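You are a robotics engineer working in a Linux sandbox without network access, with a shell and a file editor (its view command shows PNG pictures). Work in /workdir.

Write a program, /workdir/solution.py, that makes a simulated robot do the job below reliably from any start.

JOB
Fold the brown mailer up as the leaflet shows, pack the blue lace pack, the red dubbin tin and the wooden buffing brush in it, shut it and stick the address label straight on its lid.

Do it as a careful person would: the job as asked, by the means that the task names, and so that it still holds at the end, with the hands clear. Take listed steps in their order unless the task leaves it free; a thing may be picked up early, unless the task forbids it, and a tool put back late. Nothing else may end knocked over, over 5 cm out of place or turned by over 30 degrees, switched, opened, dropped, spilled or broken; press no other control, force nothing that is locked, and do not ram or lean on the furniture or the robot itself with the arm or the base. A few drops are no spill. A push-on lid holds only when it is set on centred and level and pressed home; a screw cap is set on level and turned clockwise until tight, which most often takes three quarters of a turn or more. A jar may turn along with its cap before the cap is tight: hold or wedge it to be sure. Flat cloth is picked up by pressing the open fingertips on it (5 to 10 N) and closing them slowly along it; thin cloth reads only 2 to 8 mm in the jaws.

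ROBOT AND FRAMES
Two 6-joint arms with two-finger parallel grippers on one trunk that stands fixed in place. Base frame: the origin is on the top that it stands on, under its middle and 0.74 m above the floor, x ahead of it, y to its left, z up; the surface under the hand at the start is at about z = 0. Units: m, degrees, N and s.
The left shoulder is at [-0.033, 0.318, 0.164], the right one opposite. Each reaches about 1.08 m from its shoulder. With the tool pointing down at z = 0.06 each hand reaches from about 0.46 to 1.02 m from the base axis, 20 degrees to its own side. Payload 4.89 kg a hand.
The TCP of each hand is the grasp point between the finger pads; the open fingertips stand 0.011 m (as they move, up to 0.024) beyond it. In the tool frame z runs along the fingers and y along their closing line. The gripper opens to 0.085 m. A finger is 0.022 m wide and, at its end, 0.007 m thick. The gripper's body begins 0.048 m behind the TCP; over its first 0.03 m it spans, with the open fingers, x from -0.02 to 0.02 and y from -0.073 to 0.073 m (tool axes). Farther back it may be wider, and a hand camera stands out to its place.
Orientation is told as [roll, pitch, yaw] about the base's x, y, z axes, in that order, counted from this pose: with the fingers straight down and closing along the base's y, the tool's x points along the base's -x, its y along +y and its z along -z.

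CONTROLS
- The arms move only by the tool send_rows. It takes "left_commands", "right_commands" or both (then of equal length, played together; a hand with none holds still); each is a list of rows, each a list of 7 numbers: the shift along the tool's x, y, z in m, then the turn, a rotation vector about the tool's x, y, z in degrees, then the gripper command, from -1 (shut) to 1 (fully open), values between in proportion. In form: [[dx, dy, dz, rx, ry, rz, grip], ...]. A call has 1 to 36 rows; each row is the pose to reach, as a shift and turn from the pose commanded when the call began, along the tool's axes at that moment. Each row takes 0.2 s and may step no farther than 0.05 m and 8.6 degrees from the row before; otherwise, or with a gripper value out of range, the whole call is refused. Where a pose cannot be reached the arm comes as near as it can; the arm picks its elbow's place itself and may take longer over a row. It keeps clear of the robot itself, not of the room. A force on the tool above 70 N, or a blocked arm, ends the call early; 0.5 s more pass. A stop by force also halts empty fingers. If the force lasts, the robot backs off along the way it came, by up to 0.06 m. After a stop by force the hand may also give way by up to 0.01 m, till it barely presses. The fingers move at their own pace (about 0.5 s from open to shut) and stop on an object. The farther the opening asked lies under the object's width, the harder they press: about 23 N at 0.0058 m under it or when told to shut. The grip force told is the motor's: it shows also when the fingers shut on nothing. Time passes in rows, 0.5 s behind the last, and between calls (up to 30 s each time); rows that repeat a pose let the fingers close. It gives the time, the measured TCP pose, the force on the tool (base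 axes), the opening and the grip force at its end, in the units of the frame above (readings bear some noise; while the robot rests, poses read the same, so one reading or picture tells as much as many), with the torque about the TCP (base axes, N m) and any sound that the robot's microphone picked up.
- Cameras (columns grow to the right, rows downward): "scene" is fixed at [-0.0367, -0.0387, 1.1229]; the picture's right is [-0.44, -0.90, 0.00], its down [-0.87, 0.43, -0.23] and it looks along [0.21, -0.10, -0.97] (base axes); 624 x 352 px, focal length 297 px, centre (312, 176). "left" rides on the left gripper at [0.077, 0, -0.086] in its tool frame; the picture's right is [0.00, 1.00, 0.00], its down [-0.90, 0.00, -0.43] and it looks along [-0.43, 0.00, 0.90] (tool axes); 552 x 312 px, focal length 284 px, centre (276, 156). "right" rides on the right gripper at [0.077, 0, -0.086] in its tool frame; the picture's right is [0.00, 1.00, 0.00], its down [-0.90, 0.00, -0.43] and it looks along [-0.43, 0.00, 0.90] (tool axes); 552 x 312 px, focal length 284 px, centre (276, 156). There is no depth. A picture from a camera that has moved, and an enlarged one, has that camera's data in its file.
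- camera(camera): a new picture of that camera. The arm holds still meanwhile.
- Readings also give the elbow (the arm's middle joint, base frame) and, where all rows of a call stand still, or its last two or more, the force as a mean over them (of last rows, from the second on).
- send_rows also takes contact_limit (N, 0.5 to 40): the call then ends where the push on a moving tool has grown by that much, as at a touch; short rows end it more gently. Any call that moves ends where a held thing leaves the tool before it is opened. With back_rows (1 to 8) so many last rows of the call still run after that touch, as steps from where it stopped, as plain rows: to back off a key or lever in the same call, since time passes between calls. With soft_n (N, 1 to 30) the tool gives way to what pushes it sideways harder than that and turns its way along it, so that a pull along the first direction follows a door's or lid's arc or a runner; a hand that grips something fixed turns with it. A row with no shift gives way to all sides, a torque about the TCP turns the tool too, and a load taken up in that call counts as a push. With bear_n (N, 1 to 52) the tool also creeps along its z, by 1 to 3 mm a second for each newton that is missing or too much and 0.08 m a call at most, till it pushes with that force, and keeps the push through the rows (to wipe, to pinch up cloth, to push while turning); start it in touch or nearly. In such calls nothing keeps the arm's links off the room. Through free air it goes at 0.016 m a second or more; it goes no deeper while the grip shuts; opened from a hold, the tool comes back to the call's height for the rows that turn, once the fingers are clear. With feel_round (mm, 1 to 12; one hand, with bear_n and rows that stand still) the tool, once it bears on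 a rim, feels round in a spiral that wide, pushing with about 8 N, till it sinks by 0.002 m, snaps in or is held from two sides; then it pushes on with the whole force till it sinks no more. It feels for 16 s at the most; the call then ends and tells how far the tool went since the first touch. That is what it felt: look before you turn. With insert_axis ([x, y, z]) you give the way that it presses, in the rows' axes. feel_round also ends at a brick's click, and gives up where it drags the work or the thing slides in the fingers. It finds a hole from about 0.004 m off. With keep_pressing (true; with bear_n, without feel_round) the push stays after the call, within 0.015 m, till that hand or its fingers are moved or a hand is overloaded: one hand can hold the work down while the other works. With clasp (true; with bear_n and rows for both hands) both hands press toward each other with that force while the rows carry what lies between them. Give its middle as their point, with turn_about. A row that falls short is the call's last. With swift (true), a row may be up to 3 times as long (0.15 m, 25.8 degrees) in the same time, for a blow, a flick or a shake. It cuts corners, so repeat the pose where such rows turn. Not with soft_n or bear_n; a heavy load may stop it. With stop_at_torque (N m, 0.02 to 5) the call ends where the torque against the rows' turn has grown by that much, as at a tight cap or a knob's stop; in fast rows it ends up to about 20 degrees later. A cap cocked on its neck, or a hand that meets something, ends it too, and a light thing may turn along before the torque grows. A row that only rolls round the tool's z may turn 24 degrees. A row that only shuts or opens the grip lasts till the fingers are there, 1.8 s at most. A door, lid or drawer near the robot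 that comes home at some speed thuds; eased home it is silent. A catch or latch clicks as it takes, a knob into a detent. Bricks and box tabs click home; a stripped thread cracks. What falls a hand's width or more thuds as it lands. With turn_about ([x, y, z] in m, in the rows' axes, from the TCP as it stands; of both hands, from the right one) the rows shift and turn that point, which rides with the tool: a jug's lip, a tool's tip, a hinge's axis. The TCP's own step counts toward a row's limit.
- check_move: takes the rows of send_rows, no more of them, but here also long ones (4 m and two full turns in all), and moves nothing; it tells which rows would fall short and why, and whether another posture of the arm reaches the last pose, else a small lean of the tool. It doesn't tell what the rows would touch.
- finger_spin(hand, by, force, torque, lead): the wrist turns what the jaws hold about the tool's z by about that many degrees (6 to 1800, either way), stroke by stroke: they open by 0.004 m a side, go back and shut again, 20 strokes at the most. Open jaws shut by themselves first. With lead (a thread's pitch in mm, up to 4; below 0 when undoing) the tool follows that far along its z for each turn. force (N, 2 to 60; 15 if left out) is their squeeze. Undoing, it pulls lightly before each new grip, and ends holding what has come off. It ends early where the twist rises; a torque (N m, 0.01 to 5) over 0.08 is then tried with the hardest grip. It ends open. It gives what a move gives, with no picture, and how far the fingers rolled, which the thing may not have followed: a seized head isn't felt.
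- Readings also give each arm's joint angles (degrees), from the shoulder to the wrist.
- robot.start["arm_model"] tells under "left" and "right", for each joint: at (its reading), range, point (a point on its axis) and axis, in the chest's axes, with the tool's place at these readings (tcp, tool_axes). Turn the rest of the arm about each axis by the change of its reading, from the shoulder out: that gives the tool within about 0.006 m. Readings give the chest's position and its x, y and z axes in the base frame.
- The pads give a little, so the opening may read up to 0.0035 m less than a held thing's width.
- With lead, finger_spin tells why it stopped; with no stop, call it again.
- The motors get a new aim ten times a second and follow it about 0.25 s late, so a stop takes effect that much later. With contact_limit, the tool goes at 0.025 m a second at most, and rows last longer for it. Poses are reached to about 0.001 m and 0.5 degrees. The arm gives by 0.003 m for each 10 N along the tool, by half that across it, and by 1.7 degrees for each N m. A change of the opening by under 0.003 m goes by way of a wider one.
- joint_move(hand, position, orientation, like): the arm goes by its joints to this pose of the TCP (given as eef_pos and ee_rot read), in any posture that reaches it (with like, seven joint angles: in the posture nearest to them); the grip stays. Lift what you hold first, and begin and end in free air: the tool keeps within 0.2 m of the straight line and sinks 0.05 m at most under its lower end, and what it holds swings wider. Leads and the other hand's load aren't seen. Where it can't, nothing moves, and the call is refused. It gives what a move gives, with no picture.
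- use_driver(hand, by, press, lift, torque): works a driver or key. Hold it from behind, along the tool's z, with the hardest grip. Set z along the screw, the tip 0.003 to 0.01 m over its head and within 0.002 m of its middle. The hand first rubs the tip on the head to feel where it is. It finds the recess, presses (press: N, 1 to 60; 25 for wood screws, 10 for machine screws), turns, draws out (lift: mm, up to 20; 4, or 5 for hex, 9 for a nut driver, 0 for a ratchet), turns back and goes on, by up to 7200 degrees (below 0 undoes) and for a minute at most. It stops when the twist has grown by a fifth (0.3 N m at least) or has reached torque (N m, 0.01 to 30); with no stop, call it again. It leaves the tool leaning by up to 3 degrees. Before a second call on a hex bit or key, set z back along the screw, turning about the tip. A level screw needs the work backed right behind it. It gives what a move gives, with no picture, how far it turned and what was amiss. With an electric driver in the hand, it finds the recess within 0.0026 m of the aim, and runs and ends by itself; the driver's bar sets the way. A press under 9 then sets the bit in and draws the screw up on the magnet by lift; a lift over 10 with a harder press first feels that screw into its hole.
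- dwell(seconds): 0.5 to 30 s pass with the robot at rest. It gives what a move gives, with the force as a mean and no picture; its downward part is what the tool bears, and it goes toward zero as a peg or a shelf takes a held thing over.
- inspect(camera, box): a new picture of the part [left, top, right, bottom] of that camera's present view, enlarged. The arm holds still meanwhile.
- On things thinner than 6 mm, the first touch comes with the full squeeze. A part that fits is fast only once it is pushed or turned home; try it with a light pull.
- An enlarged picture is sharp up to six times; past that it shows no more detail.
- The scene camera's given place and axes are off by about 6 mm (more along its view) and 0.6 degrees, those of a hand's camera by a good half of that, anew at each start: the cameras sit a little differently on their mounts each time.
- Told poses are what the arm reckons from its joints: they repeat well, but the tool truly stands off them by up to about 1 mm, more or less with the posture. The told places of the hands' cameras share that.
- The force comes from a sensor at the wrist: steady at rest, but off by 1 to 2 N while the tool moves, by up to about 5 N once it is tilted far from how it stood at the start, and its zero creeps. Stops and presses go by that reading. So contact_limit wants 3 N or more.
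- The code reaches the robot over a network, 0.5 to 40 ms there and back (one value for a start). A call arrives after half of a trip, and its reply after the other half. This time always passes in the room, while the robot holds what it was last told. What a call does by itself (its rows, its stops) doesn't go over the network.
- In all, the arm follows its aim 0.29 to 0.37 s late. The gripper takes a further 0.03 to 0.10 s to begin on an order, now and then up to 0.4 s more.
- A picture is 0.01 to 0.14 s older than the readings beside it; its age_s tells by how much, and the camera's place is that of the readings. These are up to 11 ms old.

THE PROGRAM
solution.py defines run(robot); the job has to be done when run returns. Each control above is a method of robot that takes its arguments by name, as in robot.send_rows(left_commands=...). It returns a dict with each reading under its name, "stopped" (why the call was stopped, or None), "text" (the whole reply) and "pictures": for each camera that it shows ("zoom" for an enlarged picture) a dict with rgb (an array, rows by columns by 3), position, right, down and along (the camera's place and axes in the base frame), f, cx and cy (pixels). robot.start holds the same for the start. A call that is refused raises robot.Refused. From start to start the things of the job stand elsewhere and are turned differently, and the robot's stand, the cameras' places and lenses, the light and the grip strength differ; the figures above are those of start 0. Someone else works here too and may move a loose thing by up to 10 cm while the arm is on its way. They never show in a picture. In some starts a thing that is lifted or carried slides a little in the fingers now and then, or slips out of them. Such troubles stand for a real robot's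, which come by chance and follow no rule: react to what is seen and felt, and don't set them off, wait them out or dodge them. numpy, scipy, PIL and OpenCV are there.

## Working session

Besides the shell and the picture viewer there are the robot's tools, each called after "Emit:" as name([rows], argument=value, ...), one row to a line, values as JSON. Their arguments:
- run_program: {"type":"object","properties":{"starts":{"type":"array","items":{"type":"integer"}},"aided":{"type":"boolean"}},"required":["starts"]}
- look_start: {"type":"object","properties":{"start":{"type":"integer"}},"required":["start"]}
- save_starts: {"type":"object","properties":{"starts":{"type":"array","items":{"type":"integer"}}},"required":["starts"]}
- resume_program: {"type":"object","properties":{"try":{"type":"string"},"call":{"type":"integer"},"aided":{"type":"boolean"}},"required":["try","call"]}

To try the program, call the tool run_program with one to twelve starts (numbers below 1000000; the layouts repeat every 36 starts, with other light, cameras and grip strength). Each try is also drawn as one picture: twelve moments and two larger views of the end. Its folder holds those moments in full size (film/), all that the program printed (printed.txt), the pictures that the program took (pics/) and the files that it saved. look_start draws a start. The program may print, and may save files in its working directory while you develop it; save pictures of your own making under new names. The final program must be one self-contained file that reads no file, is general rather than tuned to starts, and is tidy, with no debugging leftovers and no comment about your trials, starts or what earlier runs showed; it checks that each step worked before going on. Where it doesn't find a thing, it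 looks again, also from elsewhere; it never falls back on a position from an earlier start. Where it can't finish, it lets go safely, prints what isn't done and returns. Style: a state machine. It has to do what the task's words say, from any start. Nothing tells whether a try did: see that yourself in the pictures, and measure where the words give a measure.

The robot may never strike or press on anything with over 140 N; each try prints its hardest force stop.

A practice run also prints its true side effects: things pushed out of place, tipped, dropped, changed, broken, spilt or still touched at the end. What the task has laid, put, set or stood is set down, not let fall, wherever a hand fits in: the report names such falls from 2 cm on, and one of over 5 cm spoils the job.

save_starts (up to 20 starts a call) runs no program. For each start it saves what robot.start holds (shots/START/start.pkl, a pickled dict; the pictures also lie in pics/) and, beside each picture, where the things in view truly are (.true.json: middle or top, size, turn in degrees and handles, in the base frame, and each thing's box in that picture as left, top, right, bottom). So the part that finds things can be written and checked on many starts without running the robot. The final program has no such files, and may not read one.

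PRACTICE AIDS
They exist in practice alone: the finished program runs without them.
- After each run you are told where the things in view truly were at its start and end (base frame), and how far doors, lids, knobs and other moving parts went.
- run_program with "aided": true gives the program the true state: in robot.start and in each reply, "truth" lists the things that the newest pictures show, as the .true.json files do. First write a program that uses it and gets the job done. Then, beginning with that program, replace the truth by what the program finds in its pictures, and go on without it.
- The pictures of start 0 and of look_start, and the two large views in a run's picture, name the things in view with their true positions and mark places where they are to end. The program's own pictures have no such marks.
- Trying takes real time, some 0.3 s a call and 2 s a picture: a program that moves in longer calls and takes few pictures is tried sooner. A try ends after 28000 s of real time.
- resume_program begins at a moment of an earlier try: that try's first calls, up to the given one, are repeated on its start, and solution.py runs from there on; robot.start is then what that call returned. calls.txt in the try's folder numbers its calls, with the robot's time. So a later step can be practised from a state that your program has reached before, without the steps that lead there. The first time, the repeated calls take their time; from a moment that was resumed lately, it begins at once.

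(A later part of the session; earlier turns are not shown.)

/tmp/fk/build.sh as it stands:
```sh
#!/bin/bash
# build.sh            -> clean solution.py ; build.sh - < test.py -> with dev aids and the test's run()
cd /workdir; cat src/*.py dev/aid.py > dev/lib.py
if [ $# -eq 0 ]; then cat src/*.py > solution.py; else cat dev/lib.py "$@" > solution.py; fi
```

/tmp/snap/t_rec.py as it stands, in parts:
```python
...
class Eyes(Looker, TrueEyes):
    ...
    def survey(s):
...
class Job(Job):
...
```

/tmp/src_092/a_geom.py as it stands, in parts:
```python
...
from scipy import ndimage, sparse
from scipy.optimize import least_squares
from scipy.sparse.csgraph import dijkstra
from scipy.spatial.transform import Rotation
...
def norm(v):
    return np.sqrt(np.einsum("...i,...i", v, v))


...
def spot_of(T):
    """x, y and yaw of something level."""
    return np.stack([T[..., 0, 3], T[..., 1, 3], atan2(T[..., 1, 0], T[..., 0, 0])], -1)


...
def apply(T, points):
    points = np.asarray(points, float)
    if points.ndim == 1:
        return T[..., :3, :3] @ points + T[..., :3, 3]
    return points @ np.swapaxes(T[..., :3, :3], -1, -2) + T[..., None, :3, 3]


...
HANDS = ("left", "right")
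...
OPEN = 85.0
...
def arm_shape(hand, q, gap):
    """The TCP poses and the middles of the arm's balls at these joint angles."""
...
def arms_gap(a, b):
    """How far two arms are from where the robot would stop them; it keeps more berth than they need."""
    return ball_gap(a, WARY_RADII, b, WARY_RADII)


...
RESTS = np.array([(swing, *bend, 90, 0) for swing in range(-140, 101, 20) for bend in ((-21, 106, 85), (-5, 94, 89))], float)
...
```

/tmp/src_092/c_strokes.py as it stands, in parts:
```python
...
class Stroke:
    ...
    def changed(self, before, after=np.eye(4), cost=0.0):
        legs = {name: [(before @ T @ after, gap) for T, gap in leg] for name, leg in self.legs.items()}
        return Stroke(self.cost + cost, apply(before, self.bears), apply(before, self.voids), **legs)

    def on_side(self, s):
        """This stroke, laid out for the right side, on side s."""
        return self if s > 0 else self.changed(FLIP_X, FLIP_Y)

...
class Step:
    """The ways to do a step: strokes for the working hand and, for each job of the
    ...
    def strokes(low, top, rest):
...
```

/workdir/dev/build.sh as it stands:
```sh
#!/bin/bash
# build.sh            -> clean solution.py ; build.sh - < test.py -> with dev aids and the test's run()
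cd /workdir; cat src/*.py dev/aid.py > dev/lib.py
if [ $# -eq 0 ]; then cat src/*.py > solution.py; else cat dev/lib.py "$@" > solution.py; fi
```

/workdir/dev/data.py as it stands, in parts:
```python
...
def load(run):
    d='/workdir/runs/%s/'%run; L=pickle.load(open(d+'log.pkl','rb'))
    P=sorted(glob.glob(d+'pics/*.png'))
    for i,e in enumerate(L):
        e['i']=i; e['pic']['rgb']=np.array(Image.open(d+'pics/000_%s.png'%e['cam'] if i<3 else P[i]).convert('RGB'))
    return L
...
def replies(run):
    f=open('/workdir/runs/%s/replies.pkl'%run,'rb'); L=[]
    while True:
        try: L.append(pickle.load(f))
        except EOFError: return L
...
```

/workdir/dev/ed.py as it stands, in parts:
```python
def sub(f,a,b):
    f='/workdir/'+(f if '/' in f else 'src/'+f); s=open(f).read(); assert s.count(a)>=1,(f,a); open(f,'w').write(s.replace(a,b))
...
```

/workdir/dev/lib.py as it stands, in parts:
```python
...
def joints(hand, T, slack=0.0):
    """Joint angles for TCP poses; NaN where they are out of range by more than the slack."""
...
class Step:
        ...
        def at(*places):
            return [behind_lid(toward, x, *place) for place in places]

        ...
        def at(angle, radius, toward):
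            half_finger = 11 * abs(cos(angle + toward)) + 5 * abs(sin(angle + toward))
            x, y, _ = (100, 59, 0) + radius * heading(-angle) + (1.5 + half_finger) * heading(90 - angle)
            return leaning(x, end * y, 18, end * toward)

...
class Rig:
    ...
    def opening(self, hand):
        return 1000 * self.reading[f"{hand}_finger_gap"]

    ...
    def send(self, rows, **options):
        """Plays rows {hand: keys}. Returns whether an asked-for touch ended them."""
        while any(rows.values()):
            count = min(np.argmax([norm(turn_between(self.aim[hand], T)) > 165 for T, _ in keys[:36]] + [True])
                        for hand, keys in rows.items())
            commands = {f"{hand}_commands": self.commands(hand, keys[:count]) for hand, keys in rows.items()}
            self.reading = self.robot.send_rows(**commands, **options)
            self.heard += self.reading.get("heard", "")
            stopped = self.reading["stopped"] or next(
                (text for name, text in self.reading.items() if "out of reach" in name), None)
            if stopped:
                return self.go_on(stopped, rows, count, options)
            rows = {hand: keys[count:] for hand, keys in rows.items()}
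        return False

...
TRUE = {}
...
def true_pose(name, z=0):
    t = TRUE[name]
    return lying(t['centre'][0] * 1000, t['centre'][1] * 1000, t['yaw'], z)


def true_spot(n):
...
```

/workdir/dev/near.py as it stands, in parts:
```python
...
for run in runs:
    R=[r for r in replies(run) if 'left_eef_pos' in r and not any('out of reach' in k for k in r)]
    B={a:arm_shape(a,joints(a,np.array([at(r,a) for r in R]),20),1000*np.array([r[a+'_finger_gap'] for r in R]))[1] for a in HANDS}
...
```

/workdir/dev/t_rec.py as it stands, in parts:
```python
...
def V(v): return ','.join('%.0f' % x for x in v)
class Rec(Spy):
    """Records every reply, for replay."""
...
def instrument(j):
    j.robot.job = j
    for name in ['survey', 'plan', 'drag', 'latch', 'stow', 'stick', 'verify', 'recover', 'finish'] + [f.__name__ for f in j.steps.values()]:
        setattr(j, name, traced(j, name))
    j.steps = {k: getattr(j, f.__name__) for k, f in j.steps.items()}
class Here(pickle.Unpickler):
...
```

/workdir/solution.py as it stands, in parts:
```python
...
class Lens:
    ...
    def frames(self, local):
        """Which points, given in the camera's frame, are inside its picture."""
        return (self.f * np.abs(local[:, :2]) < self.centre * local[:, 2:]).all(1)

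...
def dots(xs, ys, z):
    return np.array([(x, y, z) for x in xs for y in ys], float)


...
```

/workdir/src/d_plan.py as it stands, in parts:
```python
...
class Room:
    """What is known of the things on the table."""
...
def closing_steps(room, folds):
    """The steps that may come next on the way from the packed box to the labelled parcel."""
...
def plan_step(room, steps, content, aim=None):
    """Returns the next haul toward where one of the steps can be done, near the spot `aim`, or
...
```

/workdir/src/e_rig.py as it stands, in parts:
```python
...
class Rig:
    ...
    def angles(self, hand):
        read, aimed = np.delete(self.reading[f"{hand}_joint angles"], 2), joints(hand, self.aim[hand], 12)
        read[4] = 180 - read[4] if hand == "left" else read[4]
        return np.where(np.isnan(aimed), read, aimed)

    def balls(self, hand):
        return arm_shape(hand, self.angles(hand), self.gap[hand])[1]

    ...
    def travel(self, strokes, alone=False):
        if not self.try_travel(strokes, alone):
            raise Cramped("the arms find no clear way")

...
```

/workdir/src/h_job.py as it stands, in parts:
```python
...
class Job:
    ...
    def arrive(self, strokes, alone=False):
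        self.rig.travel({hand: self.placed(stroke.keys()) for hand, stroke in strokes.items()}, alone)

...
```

```bash
cd /workdir/dev; cat > t_part.py <<'E'
def run(robot):
    import types
    m = sys.modules[Room.__module__] = types.ModuleType(Room.__module__); m.__dict__.update(globals())
    R = Rec(robot); j = Job(R); instrument(j); rig = j.rig
    def show(t): print(t, R.calls, 'gap %.0f' % arms_gap(rig.balls('left'), rig.balls('right')), V(rig.angles('left')), V(rig.angles('right')))
    if abs(true_spot('mailer')[1] + 203) < 40 if 'brown mailer' in TRUE and 0 else norm(true_pose('brown mailer')[:2, 3] - (102, -203)) < 40:
        j.survey(); show('surveyed'); return
    S = Here(open('/workdir/runs/092_start220/s504.pkl', 'rb')).load()
    j.room.__dict__.update(S['room'].__dict__); j.__dict__.update(S['job'])
    rig.travel({h: [(S['aim'][h], S['gap'][h])] for h in HANDS}); show('there')
    steps = closing_steps(j.room, j.room.folds)
    _, way = plan_step(j.room, steps, 400, spot_of(j.room.mailer))
    j.arrive({way.hand: way.work}); show('arrived')
    for ql, qr in (([4, 1, 131, 133, 90, -134], [59, 27, 90, 117, 90, -163]), ([6, 19, 95, 75, 80, 78], [50, 40, 53, 89, 101, 70]), ([68, 20, 90, 119, 96, 137], [71, -25, 109, 71, 98, -150])):
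        try:
            j.room.mailer = None
            rig.travel({h: [(arm_shape(h, np.array(q, float), OPEN)[0], OPEN)] for h, q in zip(HANDS, (ql, qr))}); show('there')
        except Trouble as e: print(e); show('not there')
        try:
            rig.travel({h: [(arm_shape(h, RESTS[10], OPEN)[0], OPEN)] for h in HANDS}); show('rest')
        except Trouble as e: print(e); show('not at rest')
E
grep -n "def plan_step" -A48 ../src/d_plan.py; ./build.sh dev/t_rec.py dev/t_part.py
```

```text
491:def plan_step(room, steps, content, aim=None):
492-    """Returns the next haul toward where one of the steps can be done, near the spot `aim`, or
493-    else the way to do it here, if any. The mailer stays where it is if that costs under `content`."""
494-    def detour(spots):
495-        return 0 if aim is None else np.interp(spot_distance(spots, aim), (20, 70), (0, 500), right=np.inf)
496-
497-    (best,), (way,) = rate_step(room, steps, room.mailer[None], room.tight)
498-    best += detour(spot_of(room.mailer))
499-    if best >= content:
500-        reach = hauls(room, room.folds)
501-        costs = rate_spots(room, steps, reach.spots, reach.cost + detour(reach.spots), best=best)[0]
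502-        if costs.min() < best - 10:
503-            return reach.way_to(costs.argmin())[1], None
504-    return None, way
505-
506-
507-def joint_line(a, b):
508-    return np.linspace(a, b, int((np.abs(b - a) / (2, 2, 2, 4, 4, 7)).max()) + 2)
509-
510-
511-def find_route(gap_at, start, goal, berth):
512-    """Joint angles from start to goal that keep clear, or None. Two trees are grown toward each other."""
513-    ends = np.array([start, goal])
514-    end_gaps = gap_at(ends)
515-    scale = np.array([1, 1, 1, 0.6, 0.6, 0.25])
516-
517-    def clear_part(a, b):
518-        line = joint_line(a, b)
519-        wanted = np.minimum((end_gaps - 2 + berth / 44 * norm((line[:, None] - ends) * scale)).min(1), berth)
520-        return line[:np.argmin(np.append(gap_at(line) >= wanted, False))]
521-
522-    def joined(a, b):
523-        return len(clear_part(a, b)) == len(joint_line(a, b))
524-
525-    def grow(tree, target):
526-        branch = min(tree, key=lambda each: norm((each[-1] - target) * scale))
527-        part = clear_part(branch[-1], target)
528-        if len(part) > 1:
529-            tree.append(branch + [part[-1]])
530-        return len(part) > 1
531-
532-    chance = np.random.default_rng(0)
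533-    trees = [[start]], [[goal]]
534-    for attempt in range(250):
535-        if joined(trees[0][-1][-1], trees[1][-1][-1]):
536-            break
537-        spread = min(10 + attempt / 2, 50) * chance.normal(size=6)
538-        target = np.clip(start + chance.uniform() * (goal - start) + spread - (0, 10, 5, 0, 0, 0), *JOINT_RANGE.T)
539-        if grow(trees[attempt % 2], target):
```

Emit:
run_program(starts=[220,238], aided=true)

```text
start 220: the program ran to its end; ended at 106 s after 39 calls; force stops 0; side effects: none; picture: runs/093_start220/film.png
truly, at the start (base frame, m): brown mailer middle [0.084, -0.196, 0.002], turned -66.0 degrees; blue lace pack middle [0.255, -0.765, 0.018], turned -12.0 degrees; brown mailer inside top [0.087, -0.194, 0.003], turned -66.0 degrees; red dubbin tin middle [0.272, -0.677, 0.018], turned -16.0 degrees; wooden buffing brush middle [0.28, -0.587, 0.019], turned -5.0 degrees; address label middle [0.053, 0.153, 0.075], turned -108.0 degrees; mailer leaflet middle [0.516, -0.223, 0.133], turned -83.0 degrees; goods board middle [0.267, -0.676, 0.005], turned -8.0 degrees; brown mailer tuck flap middle [0.344, -0.078, 0.002], turned to -0.0 degrees (shut 90.0, open 0.0); brown mailer right lid wing middle [0.309, -0.227, 0.002], turned to 0.0 degrees (shut 90.0, open 0.0); brown mailer lid middle [0.26, -0.116, 0.002], turned to -0.0 degrees (shut 90.0, open 0.0)
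truly, at the end (base frame, m): brown mailer middle [0.084, -0.196, 0.002], turned -66.0 degrees; blue lace pack middle [0.255, -0.765, 0.018], turned -12.0 degrees; brown mailer inside top [0.087, -0.194, 0.003], turned -66.0 degrees; red dubbin tin middle [0.272, -0.677, 0.018], turned -16.0 degrees; wooden buffing brush middle [0.28, -0.587, 0.019], turned -5.0 degrees; address label middle [0.053, 0.153, 0.075], turned -108.0 degrees; brown mailer back wall middle [0.173, -0.156, 0.002], turned to -0.0 degrees (shut 90.0, open 0.0); brown mailer lid middle [0.26, -0.116, 0.002], turned to -0.0 degrees (shut 90.0, open 0.0); brown mailer left back ear middle [0.119, -0.041, 0.002], turned to 0.0 degrees (shut 90.0, open 0.0); brown mailer right back ear middle [0.223, -0.272, 0.002], turned to 0.0 degrees (shut 90.0, open 0.0); brown mailer left lid wing middle [0.21, -0.006, 0.002], turned to 0.0 degrees (shut 90.0, open 0.0); brown mailer left outer wall middle [0.025, -0.066, 0.002], turned to -0.0 degrees (shut 90.0, open 0.0); brown mailer right lid wing middle [0.309, -0.227, 0.002], turned to 0.0 degrees (shut 90.0, open 0.0); brown mailer right outer wall middle [0.142, -0.325, 0.002], turned to -0.0 degrees (shut 90.0, open 0.0); brown mailer front wall middle [-0.005, -0.236, 0.002], turned to 0.0 degrees (shut 90.0, open 0.0); brown mailer tuck flap middle [0.344, -0.078, 0.002], turned to -0.0 degrees (shut 90.0, open 0.0)
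truly, parts that move: brown mailer tuck flap turns from 90 (shut) to 0 (open) degrees: -0 at the start, -0 to -0 on the way, -0 at the end; brown mailer right lid wing turns from 90 (shut) to 0 (open) degrees: 0 at the start, 0 to 0 on the way, 0 at the end; brown mailer lid turns from 90 (shut) to 0 (open) degrees: -0 at the start, -0 to -0 on the way, -0 at the end; brown mailer left back ear turns from 90 (shut) to 0 (open) degrees: 0 at the start, 0 to 0 on the way, 0 at the end; brown mailer left outer wall turns from 90 (shut) to 0 (open) degrees: -0 at the start, -0 to -0 on the way, -0 at the end; brown mailer left inner wall turns from 90 (shut) to 0 (open) degrees: 0 at the start, 0 to 0 on the way, 0 at the end; brown mailer left lid wing turns from 90 (shut) to 0 (open) degrees: 0 at the start, 0 to 0 on the way, 0 at the end; brown mailer back wall turns from 90 (shut) to 0 (open) degrees: -0 at the start, -0 to -0 on the way, -0 at the end
surveyed 39 gap 21 56,9,105,117,115,97 9,-57,129,72,90,-91

start 238: the program ran to its end; ended at 94 s after 39 calls; force stops 0; side effects: none; picture: runs/093_start238/film.png
truly, at the start (base frame, m): brown mailer middle [0.102, -0.204, 0.002], turned -113.0 degrees; blue lace pack middle [0.255, -0.612, 0.018], turned 91.0 degrees; brown mailer inside top [0.106, -0.205, 0.003], turned -113.0 degrees; wooden buffing brush middle [0.076, -0.627, 0.019], turned 98.0 degrees; address label middle [0.066, 0.147, 0.075], turned -89.0 degrees; mailer leaflet middle [0.545, -0.202, 0.133], turned -92.0 degrees; brown mailer left lid wing middle [0.327, -0.168, 0.002], turned to 0.0 degrees (shut 90.0, open 0.0); goods board middle [0.165, -0.619, 0.005], turned 95.0 degrees; brown mailer left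 back ear middle [0.24, -0.125, 0.002], turned to 0.0 degrees (shut 90.0, open 0.0); brown mailer left inner wall middle [0.19, 0.004, 0.002], turned to 0.0 degrees (shut 90.0, open 0.0); brown mailer left wall top middle [0.174, -0.034, 0.002], turned to 0.0 degrees (shut 90.0, open 0.0); brown mailer tuck flap middle [0.365, -0.315, 0.002], turned to -0.0 degrees (shut 90.0, open 0.0); brown mailer lid middle [0.28, -0.279, 0.002], turned to -0.0 degrees (shut 90.0, open 0.0); brown mailer left outer wall middle [0.158, -0.073, 0.002], turned to -0.0 degrees (shut 90.0, open 0.0)
truly, at the end (base frame, m): brown mailer middle [0.102, -0.204, 0.002], turned -113.0 degrees; brown mailer inside top [0.106, -0.205, 0.003], turned -113.0 degrees; red dubbin tin middle [0.165, -0.615, 0.018], turned 87.0 degrees; wooden buffing brush middle [0.076, -0.627, 0.019], turned 98.0 degrees; address label middle [0.066, 0.147, 0.075], turned -89.0 degrees; brown mailer back wall middle [0.192, -0.242, 0.002], turned to -0.0 degrees (shut 90.0, open 0.0); brown mailer right back ear middle [0.141, -0.358, 0.002], turned to 0.0 degrees (shut 90.0, open 0.0); brown mailer lid middle [0.28, -0.279, 0.002], turned to -0.0 degrees (shut 90.0, open 0.0); brown mailer right outer wall middle [0.047, -0.334, 0.002], turned to -0.0 degrees (shut 90.0, open 0.0); brown mailer left back ear middle [0.24, -0.125, 0.002], turned to 0.0 degrees (shut 90.0, open 0.0); brown mailer front wall middle [0.013, -0.166, 0.002], turned to 0.0 degrees (shut 90.0, open 0.0); brown mailer right lid wing middle [0.233, -0.39, 0.002], turned to 0.0 degrees (shut 90.0, open 0.0); brown mailer left outer wall middle [0.158, -0.073, 0.002], turned to -0.0 degrees (shut 90.0, open 0.0); brown mailer left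 lid wing middle [0.327, -0.168, 0.002], turned to 0.0 degrees (shut 90.0, open 0.0); brown mailer right front ear middle [-0.036, -0.283, 0.002], turned to -0.0 degrees (shut 90.0, open 0.0); brown mailer left wall top middle [0.174, -0.034, 0.002], turned to 0.0 degrees (shut 90.0, open 0.0)
truly, parts that move: brown mailer left lid wing turns from 90 (shut) to 0 (open) degrees: 0 at the start, 0 to 0 on the way, 0 at the end; brown mailer left back ear turns from 90 (shut) to 0 (open) degrees: 0 at the start, 0 to 0 on the way, 0 at the end; brown mailer left inner wall turns from 90 (shut) to 0 (open) degrees: 0 at the start, 0 to 0 on the way, 0 at the end; brown mailer left wall top turns from 90 (shut) to 0 (open) degrees: 0 at the start, 0 to 0 on the way, 0 at the end; brown mailer tuck flap turns from 90 (shut) to 0 (open) degrees: -0 at the start, -0 to -0 on the way, -0 at the end; brown mailer lid turns from 90 (shut) to 0 (open) degrees: -0 at the start, -0 to -0 on the way, -0 at the end; brown mailer left outer wall turns from 90 (shut) to 0 (open) degrees: -0 at the start, -0 to -0 on the way, -0 at the end; brown mailer left front ear turns from 90 (shut) to 0 (open) degrees: -0 at the start, -0 to -0 on the way, -0 at the end
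surveyed 39 gap 162 40,-5,94,89,90,145 33,-41,135,85,81,-46
```

```bash
cd /workdir/dev; sed -i "s/^    if abs(true_spot.*$/    if 0:/" t_part.py; ./build.sh dev/t_rec.py dev/t_part.py
```

```text
(no output)
```

Emit:
run_program(starts=[220], aided=true)

```text
start 220: the program ran to its end; ended at 104 s after 31 calls; force stops 0; side effects: none; picture: runs/094_start220/film.png
truly, at the start (base frame, m): brown mailer middle [0.084, -0.196, 0.002], turned -66.0 degrees; blue lace pack middle [0.255, -0.765, 0.018], turned -12.0 degrees; brown mailer inside top [0.087, -0.194, 0.003], turned -66.0 degrees; red dubbin tin middle [0.272, -0.677, 0.018], turned -16.0 degrees; wooden buffing brush middle [0.28, -0.587, 0.019], turned -5.0 degrees; address label middle [0.053, 0.153, 0.075], turned -108.0 degrees; mailer leaflet middle [0.516, -0.223, 0.133], turned -83.0 degrees; goods board middle [0.267, -0.676, 0.005], turned -8.0 degrees; brown mailer tuck flap middle [0.344, -0.078, 0.002], turned to -0.0 degrees (shut 90.0, open 0.0); brown mailer right lid wing middle [0.309, -0.227, 0.002], turned to 0.0 degrees (shut 90.0, open 0.0); brown mailer lid middle [0.26, -0.116, 0.002], turned to -0.0 degrees (shut 90.0, open 0.0)
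truly, at the end (base frame, m): brown mailer middle [0.084, -0.196, 0.002], turned -66.0 degrees; blue lace pack middle [0.255, -0.765, 0.018], turned -12.0 degrees; brown mailer inside top [0.087, -0.194, 0.003], turned -66.0 degrees; red dubbin tin middle [0.272, -0.677, 0.018], turned -16.0 degrees; wooden buffing brush middle [0.28, -0.587, 0.019], turned -5.0 degrees; address label middle [0.053, 0.153, 0.075], turned -108.0 degrees; goods board middle [0.267, -0.676, 0.005], turned -8.0 degrees; mailer leaflet middle [0.516, -0.223, 0.133], turned -83.0 degrees; brown mailer right inner wall middle [0.176, -0.401, 0.002], turned to 0.0 degrees (shut 90.0, open 0.0)
truly, parts that move: brown mailer tuck flap turns from 90 (shut) to 0 (open) degrees: -0 at the start, -0 to -0 on the way, -0 at the end; brown mailer right lid wing turns from 90 (shut) to 0 (open) degrees: 0 at the start, 0 to 0 on the way, 0 at the end; brown mailer lid turns from 90 (shut) to 0 (open) degrees: -0 at the start, -0 to -0 on the way, -0 at the end; brown mailer left lid wing turns from 90 (shut) to 0 (open) degrees: 0 at the start, 0 to 0 on the way, 0 at the end; brown mailer left back ear turns from 90 (shut) to 0 (open) degrees: 0 at the start, 0 to 0 on the way, 0 at the end; brown mailer back wall turns from 90 (shut) to 0 (open) degrees: -0 at the start, -0 to -0 on the way, -0 at the end; brown mailer left inner wall turns from 90 (shut) to 0 (open) degrees: 0 at the start, 0 to 0 on the way, 0 at the end; brown mailer right back ear turns from 90 (shut) to 0 (open) degrees: 0 at the start, 0 to 0 on the way, 0 at the end
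there 3 gap 7 19,17,97,75,86,65 51,27,73,92,99,50
arrived 8 gap 98 18,-16,133,117,90,-32 40,-5,94,89,90,50
there 11 gap 7 4,1,131,133,90,-134 59,27,90,117,90,-163
rest 15 gap 233 -40,-21,106,85,90,-0 -40,-21,106,85,90,-0
there 18 gap 7 6,19,95,75,80,78 50,40,53,89,101,70
rest 25 gap 231 -40,-21,106,85,90,-0 -40,-21,106,85,90,-0
there 28 gap 15 68,20,90,119,96,137 71,-25,109,71,98,-150
rest 31 gap 234 -40,-21,106,85,90,0 -40,-21,106,85,90,0
```

```bash
cd /workdir/dev; python - <<'E'
from lib import *
from data import *
for i,r in enumerate(replies('094_start220')):
    if 'left_eef_pos' not in r: continue
    B={a:arm_shape(a,joints(a,at(r,a),20),1000*r[a+'_finger_gap'])[1] for a in HANDS}
    print(i,'%.0f'%arms_gap(B['left'],B['right']),at(r,'left')[:3,3].round(),at(r,'right')[:3,3].round(),[k[:5]+v[:60] for k,v in r.items() if 'out of reach' in k])
E
```

```text
0 344 [557. -64. 312.] [ 351. -888.  264.] []
1 411 [408. 176. 162.] [ 351. -888.  264.] []
2 7 [408. 176. 162.] [335. 192. 225.] []
3 7 [408. 176. 162.] [334. 192. 225.] []
4 13 [408. 176. 162.] [336. 166. 245.] ['rightrow 1 (row 1: the arm would meet the other arm; short by 0.0']
5 30 [420. 165. 149.] [336. 166. 245.] []
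6 39 [420. 165. 149.] [325. 154. 257.] []
7 109 [420. 165. 149.] [323. -26. 351.] []
8 97 [336. 193. 153.] [323. -25. 351.] []
9 179 [453. 258.  86.] [323. -25. 351.] []
10 31 [453. 258.  86.] [309. 142. 200.] []
11 7 [453. 258.  86.] [276. 199. 123.] []
12 1 [423. 520. 329.] [276. 199. 123.] []
13 -2 [404. 535. 352.] [276. 199. 123.] []
14 297 [405. 535. 352.] [ 524. -294.  326.] []
15 233 [404. 535. 352.] [ 407. -534.  355.] []
16 306 [472. 285. 158.] [ 407. -534.  355.] []
17 7 [472. 285. 158.] [403. 266. 225.] ['rightrow 22 (row 22: the arm would meet the other arm; short by 0']
18 7 [472. 285. 158.] [403. 268. 225.] []
19 7 [472. 285. 158.] [403. 268. 225.] ['left row 1 (row 1: the arm would meet the other arm; short by 0.0']
20 17 [484. 273. 158.] [403. 268. 225.] []
21 31 [484. 273. 158.] [391. 256. 237.] []
22 25 [472. 273. 146.] [392. 256. 237.] []
23 39 [472. 273. 146.] [379. 244. 249.] []
24 128 [405. 535. 353.] [379. 244. 249.] []
25 231 [405. 534. 353.] [ 402. -535.  352.] []
26 281 [405. 535. 353.] [ 237. -150.  337.] []
27 155 [405. 535. 353.] [ -17. -127.  332.] []
28 15 [ 158. -243.  210.] [ -17. -127.  332.] []
29 156 [407. 534. 354.] [ -17. -127.  332.] []
30 327 [407. 534. 354.] [ 358. -258.  344.] []
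31 235 [407. 534. 354.] [ 406. -534.  353.] []
```

```bash
cd /workdir; dev/build.sh; python -m pyflakes solution.py 2>&1 | head; python - <<'E'
import ast,re,collections
src=open('/workdir/solution.py').read(); t=ast.parse(src)
names=collections.Counter(re.findall(r'[A-Za-z_]\w*',src))
defs=[n.name for n in ast.walk(t) if isinstance(n,(ast.FunctionDef,ast.ClassDef))]
defs+=[x.id for n in t.body if isinstance(n,ast.Assign) for tt in n.targets for x in ast.walk(tt) if isinstance(x,ast.Name)]
defs+=[a.asname or a.name for n in t.body if isinstance(n,(ast.Import,ast.ImportFrom)) for a in n.names]
print('unused',[d for d in defs if names[d]<2])
# unused locals / args
for f in ast.walk(t):
    if isinstance(f,ast.FunctionDef):
        st={x.id for x in ast.walk(f) if isinstance(x,ast.Name) and isinstance(x.ctx,ast.Store)}|{a.arg for a in f.args.args}
        ld={x.id for x in ast.walk(f) if isinstance(x,ast.Name) and isinstance(x.ctx,ast.Load)}
        u=st-ld-{'_','self'}
        if u: print(f.name,u)
attrs=collections.Counter(x.attr for x in ast.walk(t) if isinstance(x,ast.Attribute) and isinstance(x.ctx,ast.Load))
print('attrs',{x.attr for x in ast.walk(t) if isinstance(x,ast.Attribute) and isinstance(x.ctx,ast.Store) and not attrs[x.attr]})
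print(max(len(l) for l in src.splitlines()), sum(len(l)>125 for l in src.splitlines()), len(src.splitlines()))
E
grep -n -i -E "\b(start [0-9]|trial|truth|aided|debug|todo|open\(|pickle|imwrite|earlier run|practice|layout)\b" solution.py; grep -n "print(" solution.py; grep -n "#" solution.py | grep -v -- "-----" | cut -c1-170 | sed 's/^\([0-9]*\):.*  # /\1: /'
```

```text
python3.13: No module named pyflakes
unused ['least_squares']
clutter {'vote'}
attrs set()
129 3 2784
2427:                print(f"{state.__name__}: {trouble}")
2780:        print("Not done: " + "; ".join(undone) if undone else "The parcel is packed, shut and labelled.")
38:# Poses
125:# The arms
131: the left arm mirrors the right one
135:# The arm as a chain of balls (radius, place), from its foot to its fingertips.
245:# The mailer
366:# What the hands do, in the mailer's frame
470: the share of their way that the card follows pressed fingertips
556: heading, x and radius of a finger under it
818:# Planning
821: clearances: the least at need, the least as a rule, and one that is ample
824: the arms stay under any shelf over the table
825: radii
827:# The feeder's frame is under the middle of its label, and the leaflet's under the middle of its lower edge.
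850: what the steps so far have done, and the creases' angles as last seen
851: of the other things, by name
852: its lowest and highest x and y
853: the same for the space that the arms may use
854: it grows where the robot won't go as near as that, and shrinks where nothing else fits
855: (a step's name, a spot where it has failed, the cost of trying there again)
856: the hands keep above this while the table is not known
988: taken: the legs by which the hand got its load
1015: with its lid up, the mailer hardly gets out from behind the robot's feet
1124: of the grid of the mailer's places and turns
1171: Layer 0 of the graph is the mailer let go of. Each grip has a layer above it; then come the sources.
1367:# Moving the hands
1370: mm that the arm yields for each newton along the tool
1371: N of grip that hold the goods; the full grip may crush them
1390: the gap that is asked for where a key has none
1391: hand: (balls in the tool's frame, their radius) for what it carries
1635:# Finding things in pictures
1677: how far off one picture's place may be
1706: dark housings stand close before it
1861: how far off a spot may be before it is fitted
2022:# Looking
2029: by how much a crease may stay open
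2128: the figure by which each thing was last found
2393:# The job, as a state machine
2396: setbacks in a row after which the job is given up
2397: the least that the fingers' gap reads with the label between them
2440: ---- Parts that the states share
2493: ---- The states
```

```bash
cd /workdir; grep -n "def clutter" -A32 src/f_sight.py; awk 'length>125 {print FILENAME": "FNR": "$0}' src/*.py
```

```text
256:def clutter(views, table, known):
257-    """Blocks for the coloured things on the table that are none of those known, given as sets of points."""
258-    votes, step, blocks = colour_votes(views, "vivid"), 10, {}
259-    for view, vote in zip(views, votes):
260-        hulls = [points[cv2.convexHull(np.float32(view.pixels(points)[0]), returnPoints=False)[:, 0]] for points in known]
261-        vote *= 1 - cv2.dilate(view.silhouette(hulls), np.ones((7, 7)))[..., None]
262-    vivid = mosaic(views, votes, (*(table[0] + 20), 0), step, np.int32((table[1] - table[0] - 40) / step))[0] > 0.6
263-    for k, cells in enumerate(ndimage.find_objects(ndimage.label(ndimage.binary_opening(vivid, np.ones((4, 4))))[0])):
264-        low, high = (table[0] + 20 + step * np.array([getattr(cut, end) for cut in cells]) for end in ("start", "stop"))
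265-        blocks[f"clutter {k}"] = Box(np.eye(4), (*(low - step), 0), (*high, 60))
266-    return blocks
267-
268-
269-def red_speck(views, table):
270-    """Where on the table the views show most red, or None. No more than a speck shows of the tin when it is upside down."""
271-    votes = [np.dstack([view.colour("red") * view.open, view.open]) for view in views]
272-    amount = cv2.blur(mosaic(views, votes, (*(table[0] + 15), 0), 5, np.int32(table[1] - table[0] - 30) // 5)[0], (13, 13))
273-    return table[0] + 15 + 5 * np.array(np.unravel_index(amount.argmax(), amount.shape)) if amount.max() > 0.018 else None
274-
275-
276-def locate(figure, views, low, high):
277-    """The few spots between two corners at which a figure's marks agree best with the views, and how well (up to 1)."""
278-    points = np.vstack([figure.marks, figure.blanks])
279-    weights = np.concatenate([np.full(len(each), s / len(each)) for each, s in ((figure.marks, 1), (figure.blanks, -1))])
280-    step = 5 if norm(points[:, :2]).max() < 120 else 10
281-    reach = int(norm(points[:, :2]).max() / step) + 1
282-    cells = np.int32((np.subtract(high, low)) / step) + 1
283-    levels, level_of = np.unique(np.round(points[:, 2] / 6) * 6, return_inverse=True)
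284-    votes = colour_votes(views, figure.colour)
285-    maps = [cv2.blur(mosaic(views, votes, (*(np.array(low) - reach * step), z), step, cells + 2 * reach)[0], (2, 2))
286-            for z in levels]
287-    best, yaws = np.full(cells, -np.inf, np.float32), np.zeros(cells)
288-    for yaw in np.arange(0, figure.period, min(150 / reach, 8)):
src/c_strokes.py: 226:             steps.append(Step("lift lid", folds, [way.on_side(s) for way in strokes(low, top, rest)], changes, cost, **helps))
src/d_plan.py: 282:             peels = [label_peel(aside, camera, bend).on_side(s).changed(room.frames["label"]) for bend in (12, 25, 38, 50, 62)]
src/h_job.py: 247:         fingertips = apply(room.frames[name] @ fetch.legs["come"][-1][0], dots((-12, 12), (-width / 2 - 22, width / 2 + 22), 20))
```

```bash
cd /workdir/dev; python - <<'E'
from ed import sub
sub('a_geom.py','from scipy.optimize import least_squares\n','')
sub('c_strokes.py','''            steps.append(Step("lift lid", folds, [way.on_side(s) for way in strokes(low, top, rest)], changes, cost, **helps))''','''            ways = [way.on_side(s) for way in strokes(low, top, rest)]
            steps.append(Step("lift lid", folds, ways, changes, cost, **helps))''')
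sub('d_plan.py','''.changed(room.frames["label"]) for bend in (12, 25, 38, 50, 62)]''','''.changed(room.frames["label"])
                     for bend in (12, 25, 38, 50, 62)]''')
sub('h_job.py','''        fingertips = apply(room.frames[name] @ fetch.legs["come"][-1][0], dots((-12, 12), (-width / 2 - 22, width / 2 + 22), 20))
''','''        reach = width / 2 + 22
        fingertips = apply(room.frames[name] @ fetch.legs["come"][-1][0], dots((-12, 12), (-reach, reach), 20))
''')
E
sed -n 196,232p ../src/c_strokes.py; ./build.sh; cp ../solution.py /tmp/sol_v1.py; python -c "
import sys; sys.path.insert(0,'/workdir'); import solution"; rm -rf ../__pycache__
```

```text
def flap_holds():
    return [presses(x, y, 0, lean=lean, gap=60)[0].on_side(s) for s in (1, -1)
            for x, y, lean in ((222, 0, 0), (200, 0, 25), (150, -10, 45))]


def lid_lifting_steps(folds):
    """A finger gets under the tuck flap, where that overhangs the table or while the other hand tips the blank.
    It swings the lid and the back wall up with a side flap held down, or less far with the floor held."""
    def strokes(low, top, rest):
        for toward, x, radius in LID_EDGE:
            under, gap = behind_lid(toward, x, low, radius)
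            come = [shifted(under, d * heading(toward) + h * Z) for d, h in ((32, 48 - 4.5 * low), (30, 0), (0, 0))]
            yield from Stroke(
                voids=[(x, 59 + radius, 0), come[1][:3, 3]] * (low < 0),
                come=[(T, gap) for T in come],
                rest=[behind_lid(toward, x, 5, radius)],
                lift=[behind_lid(toward, x, a, min(radius, 246 - a / 6)) for a in (*range(15, top, 15), top)],
                leave=[behind_lid(toward, x, a, 247 - a / 7) for a in np.linspace(top - 20, rest - 16, 4)]
                + [behind_lid(toward, x, rest - 14, 300)],
            ).either_way()

    floor_holds = [presses(x, -15, 270, above=100, lean=12, toward=270)[0] for x in (-40, 40)]
    steps = []
    for (holds, top, rest, cost), s in itertools.product(((flap_holds(), 120, 56, 0), (floor_holds, 100, 40, 120)), (1, -1)):
        changes = {moment: {"back wall": a} for moment, a in
                   ((("lift", 0), 15), (("lift", 3), 60), (("lift", -1), top - 10), (END, rest))}
        tips = front_pinches([(-45, 0), (45, 0), (-45 * s, -20 * s)], 11 * s, [(-150 * s, 205, 0), (-200 * s, 0, 0)])
        for low, helps in ((4, dict(hold=(holds, ("rest", "lift", "leave")), tip=(tips, ("come", "rest")))),
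                           (-10, dict(hold=(holds, None)))):
            ways = [way.on_side(s) for way in strokes(low, top, rest)]
            steps.append(Step("lift lid", folds, ways, changes, cost, **helps))
    return steps


def back_wall_steps(folds, raised):
    """With a side flap held down, the back wall is swung from where it is `raised` to well past upright."""
```

Emit:
run_program(starts=[252,253,254,255,256,257,258,259,260,261,262,263])

```text
start 252: the program ran to its end; ended at 972 s after 525 calls; force stops 0; side effects: none; picture: runs/095_start252/film.png
truly, at the start (base frame, m): brown mailer middle [0.133, -0.193, 0.002], turned -74.0 degrees; blue lace pack middle [0.301, -0.579, 0.018], turned -65.0 degrees; red dubbin tin middle [0.382, -0.539, 0.018], turned -69.0 degrees; wooden buffing brush middle [0.458, -0.491, 0.019], turned -58.0 degrees; address label middle [0.124, 0.176, 0.075], turned -111.0 degrees; brown mailer tuck flap middle [0.407, -0.115, 0.002], turned to -0.0 degrees (shut 90.0, open 0.0); brown mailer left lid wing middle [0.285, -0.024, 0.002], turned to 0.0 degrees (shut 90.0, open 0.0); brown mailer lid middle [0.319, -0.14, 0.002], turned to -0.0 degrees (shut 90.0, open 0.0); mailer leaflet middle [0.588, -0.175, 0.133], turned -88.0 degrees; brown mailer back wall middle [0.227, -0.167, 0.002], turned to -0.0 degrees (shut 90.0, open 0.0); brown mailer left back ear middle [0.19, -0.045, 0.002], turned to 0.0 degrees (shut 90.0, open 0.0); brown mailer right lid wing middle [0.352, -0.256, 0.002], turned to 0.0 degrees (shut 90.0, open 0.0); brown mailer right back ear middle [0.26, -0.289, 0.002], turned to 0.0 degrees (shut 90.0, open 0.0); label feeder middle [0.158, 0.163, 0.038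], turned -111.0 degrees; goods board middle [0.379, -0.535, 0.005], turned -61.0 degrees; brown mailer left outer wall middle [0.094, -0.057, 0.002], turned to -0.0 degrees (shut 90.0, open 0.0)
truly, at the end (base frame, m): address label middle [0.382, 0.194, 0.078], turned 39.0 degrees; brown mailer lid middle [0.372, 0.185, 0.076], turned to 91.3 degrees (shut 90.0, open 0.0); brown mailer right wall top middle [0.451, 0.247, 0.079], turned to 81.9 degrees (shut 90.0, open 0.0); brown mailer left wall top middle [0.294, 0.122, 0.079], turned to 84.8 degrees (shut 90.0, open 0.0); brown mailer right lid wing middle [0.443, 0.243, 0.047], turned to 89.6 degrees (shut 90.0, open 0.0); brown mailer back wall middle [0.336, 0.23, 0.04], turned to 91.0 degrees (shut 90.0, open 0.0); brown mailer tuck flap middle [0.407, 0.14, 0.039], turned to 88.4 degrees (shut 90.0, open 0.0); brown mailer front wall middle [0.409, 0.138, 0.04], turned to 89.3 degrees (shut 90.0, open 0.0); brown mailer right inner wall middle [0.448, 0.245, 0.042], turned to 97.5 degrees (shut 90.0, open 0.0); brown mailer right outer wall middle [0.453, 0.249, 0.04], turned to 89.7 degrees (shut 90.0, open 0.0); brown mailer left lid wing middle [0.299, 0.129, 0.047], turned to 90.2 degrees (shut 90.0, open 0.0); brown mailer left inner wall middle [0.297, 0.125, 0.041], turned to 94.6 degrees (shut 90.0, open 0.0); brown mailer left outer wall middle [0.291, 0.12, 0.04], turned to 89.7 degrees (shut 90.0, open 0.0); label feeder middle [0.158, 0.163, 0.038], turned -111.0 degrees; mailer leaflet middle [0.588, -0.175, 0.133], turned -88.0 degrees
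truly, parts that move: brown mailer tuck flap turns from 90 (shut) to 0 (open) degrees: -0 at the start, -0.1 to 106.6 on the way, 88.4 at the end; brown mailer left lid wing turns from 90 (shut) to 0 (open) degrees: 0 at the start, 0 to 156.6 on the way, 90.2 at the end; brown mailer lid turns from 90 (shut) to 0 (open) degrees: -0 at the start, -4.8 to 91.3 on the way, 91.3 at the end; brown mailer back wall turns from 90 (shut) to 0 (open) degrees: -0 at the start, -0.1 to 149.4 on the way, 91 at the end; brown mailer left back ear turns from 90 (shut) to 0 (open) degrees: 0 at the start, -33.3 to 90 on the way, 89.5 at the end; brown mailer right lid wing turns from 90 (shut) to 0 (open) degrees: 0 at the start, 0 to 155.3 on the way, 89.6 at the end; brown mailer right back ear turns from 90 (shut) to 0 (open) degrees: 0 at the start, -33.3 to 89.6 on the way, 89.5 at the end; brown mailer left outer wall turns from 90 (shut) to 0 (open) degrees: -0 at the start, -0 to 90.3 on the way, 89.7 at the end
The parcel is packed, shut and labelled.

start 253: the program ran to its end; ended at 845 s after 482 calls; force stops 0; side effects: none; picture: runs/095_start253/film.png
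truly, at the start (base frame, m): brown mailer middle [0.246, 0.246, 0.002], turned 89.0 degrees; blue lace pack middle [0.102, 0.734, 0.018], turned -110.0 degrees; brown mailer inside top [0.242, 0.246, 0.003], turned 89.0 degrees; red dubbin tin middle [0.187, 0.704, 0.018], turned -114.0 degrees; wooden buffing brush middle [0.275, 0.684, 0.019], turned -103.0 degrees; address label middle [0.214, -0.086, 0.075], turned 124.0 degrees; goods board middle [0.188, 0.709, 0.005], turned -106.0 degrees; brown mailer left front ear middle [0.34, 0.118, 0.002], turned to -0.0 degrees (shut 90.0, open 0.0); brown mailer left inner wall middle [0.242, 0.021, 0.002], turned to 0.0 degrees (shut 90.0, open 0.0); brown mailer left wall top middle [0.243, 0.062, 0.002], turned to 0.0 degrees (shut 90.0, open 0.0); brown mailer left outer wall middle [0.244, 0.104, 0.002], turned to -0.0 degrees (shut 90.0, open 0.0); label feeder middle [0.184, -0.106, 0.038], turned 124.0 degrees; brown mailer front wall middle [0.344, 0.244, 0.002], turned to 0.0 degrees (shut 90.0, open 0.0); brown mailer left back ear middle [0.148, 0.121, 0.002], turned to 0.0 degrees (shut 90.0, open 0.0)
truly, at the end (base frame, m): address label middle [0.318, 0.163, 0.078], turned 31.0 degrees; brown mailer lid middle [0.308, 0.151, 0.076], turned to 91.3 degrees (shut 90.0, open 0.0); brown mailer right wall top middle [0.394, 0.203, 0.079], turned to 78.5 degrees (shut 90.0, open 0.0); brown mailer left wall top middle [0.223, 0.099, 0.079], turned to 85.6 degrees (shut 90.0, open 0.0); brown mailer back wall middle [0.278, 0.201, 0.04], turned to 91.0 degrees (shut 90.0, open 0.0); brown mailer right lid wing middle [0.386, 0.201, 0.047], turned to 90.2 degrees (shut 90.0, open 0.0); brown mailer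 tuck flap middle [0.338, 0.103, 0.039], turned to 88.4 degrees (shut 90.0, open 0.0); brown mailer front wall middle [0.34, 0.1, 0.04], turned to 89.3 degrees (shut 90.0, open 0.0); brown mailer right inner wall middle [0.391, 0.201, 0.042], turned to 100.9 degrees (shut 90.0, open 0.0); brown mailer right outer wall middle [0.397, 0.205, 0.04], turned to 89.7 degrees (shut 90.0, open 0.0); brown mailer left lid wing middle [0.229, 0.105, 0.047], turned to 89.3 degrees (shut 90.0, open 0.0); brown mailer left inner wall middle [0.226, 0.101, 0.041], turned to 93.8 degrees (shut 90.0, open 0.0); brown mailer left outer wall middle [0.22, 0.097, 0.04], turned to 89.7 degrees (shut 90.0, open 0.0); label feeder middle [0.184, -0.106, 0.038], turned 124.0 degrees
truly, parts that move: brown mailer left front ear turns from 90 (shut) to 0 (open) degrees: -0 at the start, -30.1 to 89.6 on the way, 89.5 at the end; brown mailer left inner wall turns from 90 (shut) to 0 (open) degrees: 0 at the start, 0 to 110.7 on the way, 93.8 at the end; brown mailer left wall top turns from 90 (shut) to 0 (open) degrees: 0 at the start, 0 to 88 on the way, 85.6 at the end; brown mailer left outer wall turns from 90 (shut) to 0 (open) degrees: -0 at the start, -0 to 90.3 on the way, 89.7 at the end; brown mailer front wall turns from 90 (shut) to 0 (open) degrees: 0 at the start, 0 to 147.8 on the way, 89.3 at the end; brown mailer left back ear turns from 90 (shut) to 0 (open) degrees: 0 at the start, -29.7 to 89.6 on the way, 89.5 at the end; brown mailer right front ear turns from 90 (shut) to 0 (open) degrees: -0 at the start, -30.1 to 90 on the way, 89.5 at the end; brown mailer right outer wall turns from 90 (shut) to 0 (open) degrees: -0 at the start, -0 to 90.3 on the way, 89.7 at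 the end
pick: the buffing brush is not between the fingers
verify: the step 'pack' did not work
The parcel is packed, shut and labelled.

start 254: the program ran to its end; ended at 877 s after 504 calls; force stops 0; side effects: none; picture: runs/095_start254/film.png
truly, at the start (base frame, m): brown mailer middle [0.262, 0.283, 0.002], turned 99.0 degrees; blue lace pack middle [0.015, 0.688, 0.018], turned -78.0 degrees; brown mailer inside top [0.258, 0.283, 0.003], turned 99.0 degrees; red dubbin tin middle [0.103, 0.709, 0.018], turned -82.0 degrees; wooden buffing brush middle [0.188, 0.738, 0.019], turned -71.0 degrees; address label middle [0.191, -0.104, 0.075], turned 98.0 degrees; goods board middle [0.102, 0.713, 0.005], turned -74.0 degrees; brown mailer left inner wall middle [0.298, 0.061, 0.002], turned to 0.0 degrees (shut 90.0, open 0.0); brown mailer left wall top middle [0.291, 0.102, 0.002], turned to 0.0 degrees (shut 90.0, open 0.0); brown mailer left front ear middle [0.377, 0.174, 0.002], turned to -0.0 degrees (shut 90.0, open 0.0); brown mailer left outer wall middle [0.285, 0.143, 0.002], turned to -0.0 degrees (shut 90.0, open 0.0); brown mailer right inner wall middle [0.227, 0.506, 0.002], turned to 0.0 degrees (shut 90.0, open 0.0); brown mailer left back ear middle [0.187, 0.143, 0.002], turned to 0.0 degrees (shut 90.0, open 0.0); brown mailer right wall top middle [0.233, 0.465, 0.002], turned to 0.0 degrees (shut 90.0, open 0.0); label feeder middle [0.154, -0.109, 0.038], turned 98.0 degrees; brown mailer front wall middle [0.358, 0.299, 0.002], turned to 0.0 degrees (shut 90.0, open 0.0)
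truly, at the end (base frame, m): address label middle [0.327, 0.098, 0.078], turned 1.0 degrees; brown mailer lid middle [0.312, 0.094, 0.076], turned to 91.3 degrees (shut 90.0, open 0.0); brown mailer right wall top middle [0.412, 0.096, 0.079], turned to 82.9 degrees (shut 90.0, open 0.0); brown mailer left wall top middle [0.212, 0.091, 0.079], turned to 86.2 degrees (shut 90.0, open 0.0); brown mailer back wall middle [0.31, 0.152, 0.04], turned to 91.0 degrees (shut 90.0, open 0.0); brown mailer right lid wing middle [0.404, 0.098, 0.047], turned to 89.5 degrees (shut 90.0, open 0.0); brown mailer tuck flap middle [0.313, 0.037, 0.039], turned to 88.4 degrees (shut 90.0, open 0.0); brown mailer front wall middle [0.313, 0.034, 0.04], turned to 89.3 degrees (shut 90.0, open 0.0); brown mailer right inner wall middle [0.408, 0.096, 0.041], turned to 96.5 degrees (shut 90.0, open 0.0); brown mailer right outer wall middle [0.415, 0.096, 0.04], turned to 89.7 degrees (shut 90.0, open 0.0); brown mailer left lid wing middle [0.219, 0.093, 0.047], turned to 89.3 degrees (shut 90.0, open 0.0); brown mailer left inner wall middle [0.215, 0.091, 0.041], turned to 93.2 degrees (shut 90.0, open 0.0); brown mailer left outer wall middle [0.208, 0.091, 0.04], turned to 89.7 degrees (shut 90.0, open 0.0); label feeder middle [0.155, -0.109, 0.038], turned 99.0 degrees
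truly, parts that move: brown mailer left inner wall turns from 90 (shut) to 0 (open) degrees: 0 at the start, 0 to 109.6 on the way, 93.2 at the end; brown mailer left wall top turns from 90 (shut) to 0 (open) degrees: 0 at the start, -0.1 to 91.1 on the way, 86.2 at the end; brown mailer left front ear turns from 90 (shut) to 0 (open) degrees: -0 at the start, -27.9 to 89.6 on the way, 89.5 at the end; brown mailer left outer wall turns from 90 (shut) to 0 (open) degrees: -0 at the start, -0 to 90.3 on the way, 89.7 at the end; brown mailer right inner wall turns from 90 (shut) to 0 (open) degrees: 0 at the start, 0 to 109.7 on the way, 96.5 at the end; brown mailer left back ear turns from 90 (shut) to 0 (open) degrees: 0 at the start, -29.1 to 89.6 on the way, 89.5 at the end; brown mailer right wall top turns from 90 (shut) to 0 (open) degrees: 0 at the start, -0.9 to 88.2 on the way, 82.9 at the end; brown mailer front wall turns from 90 (shut) to 0 (open) degrees: 0 at the start, 0 to 147.2 on the way, 89.3 at the end
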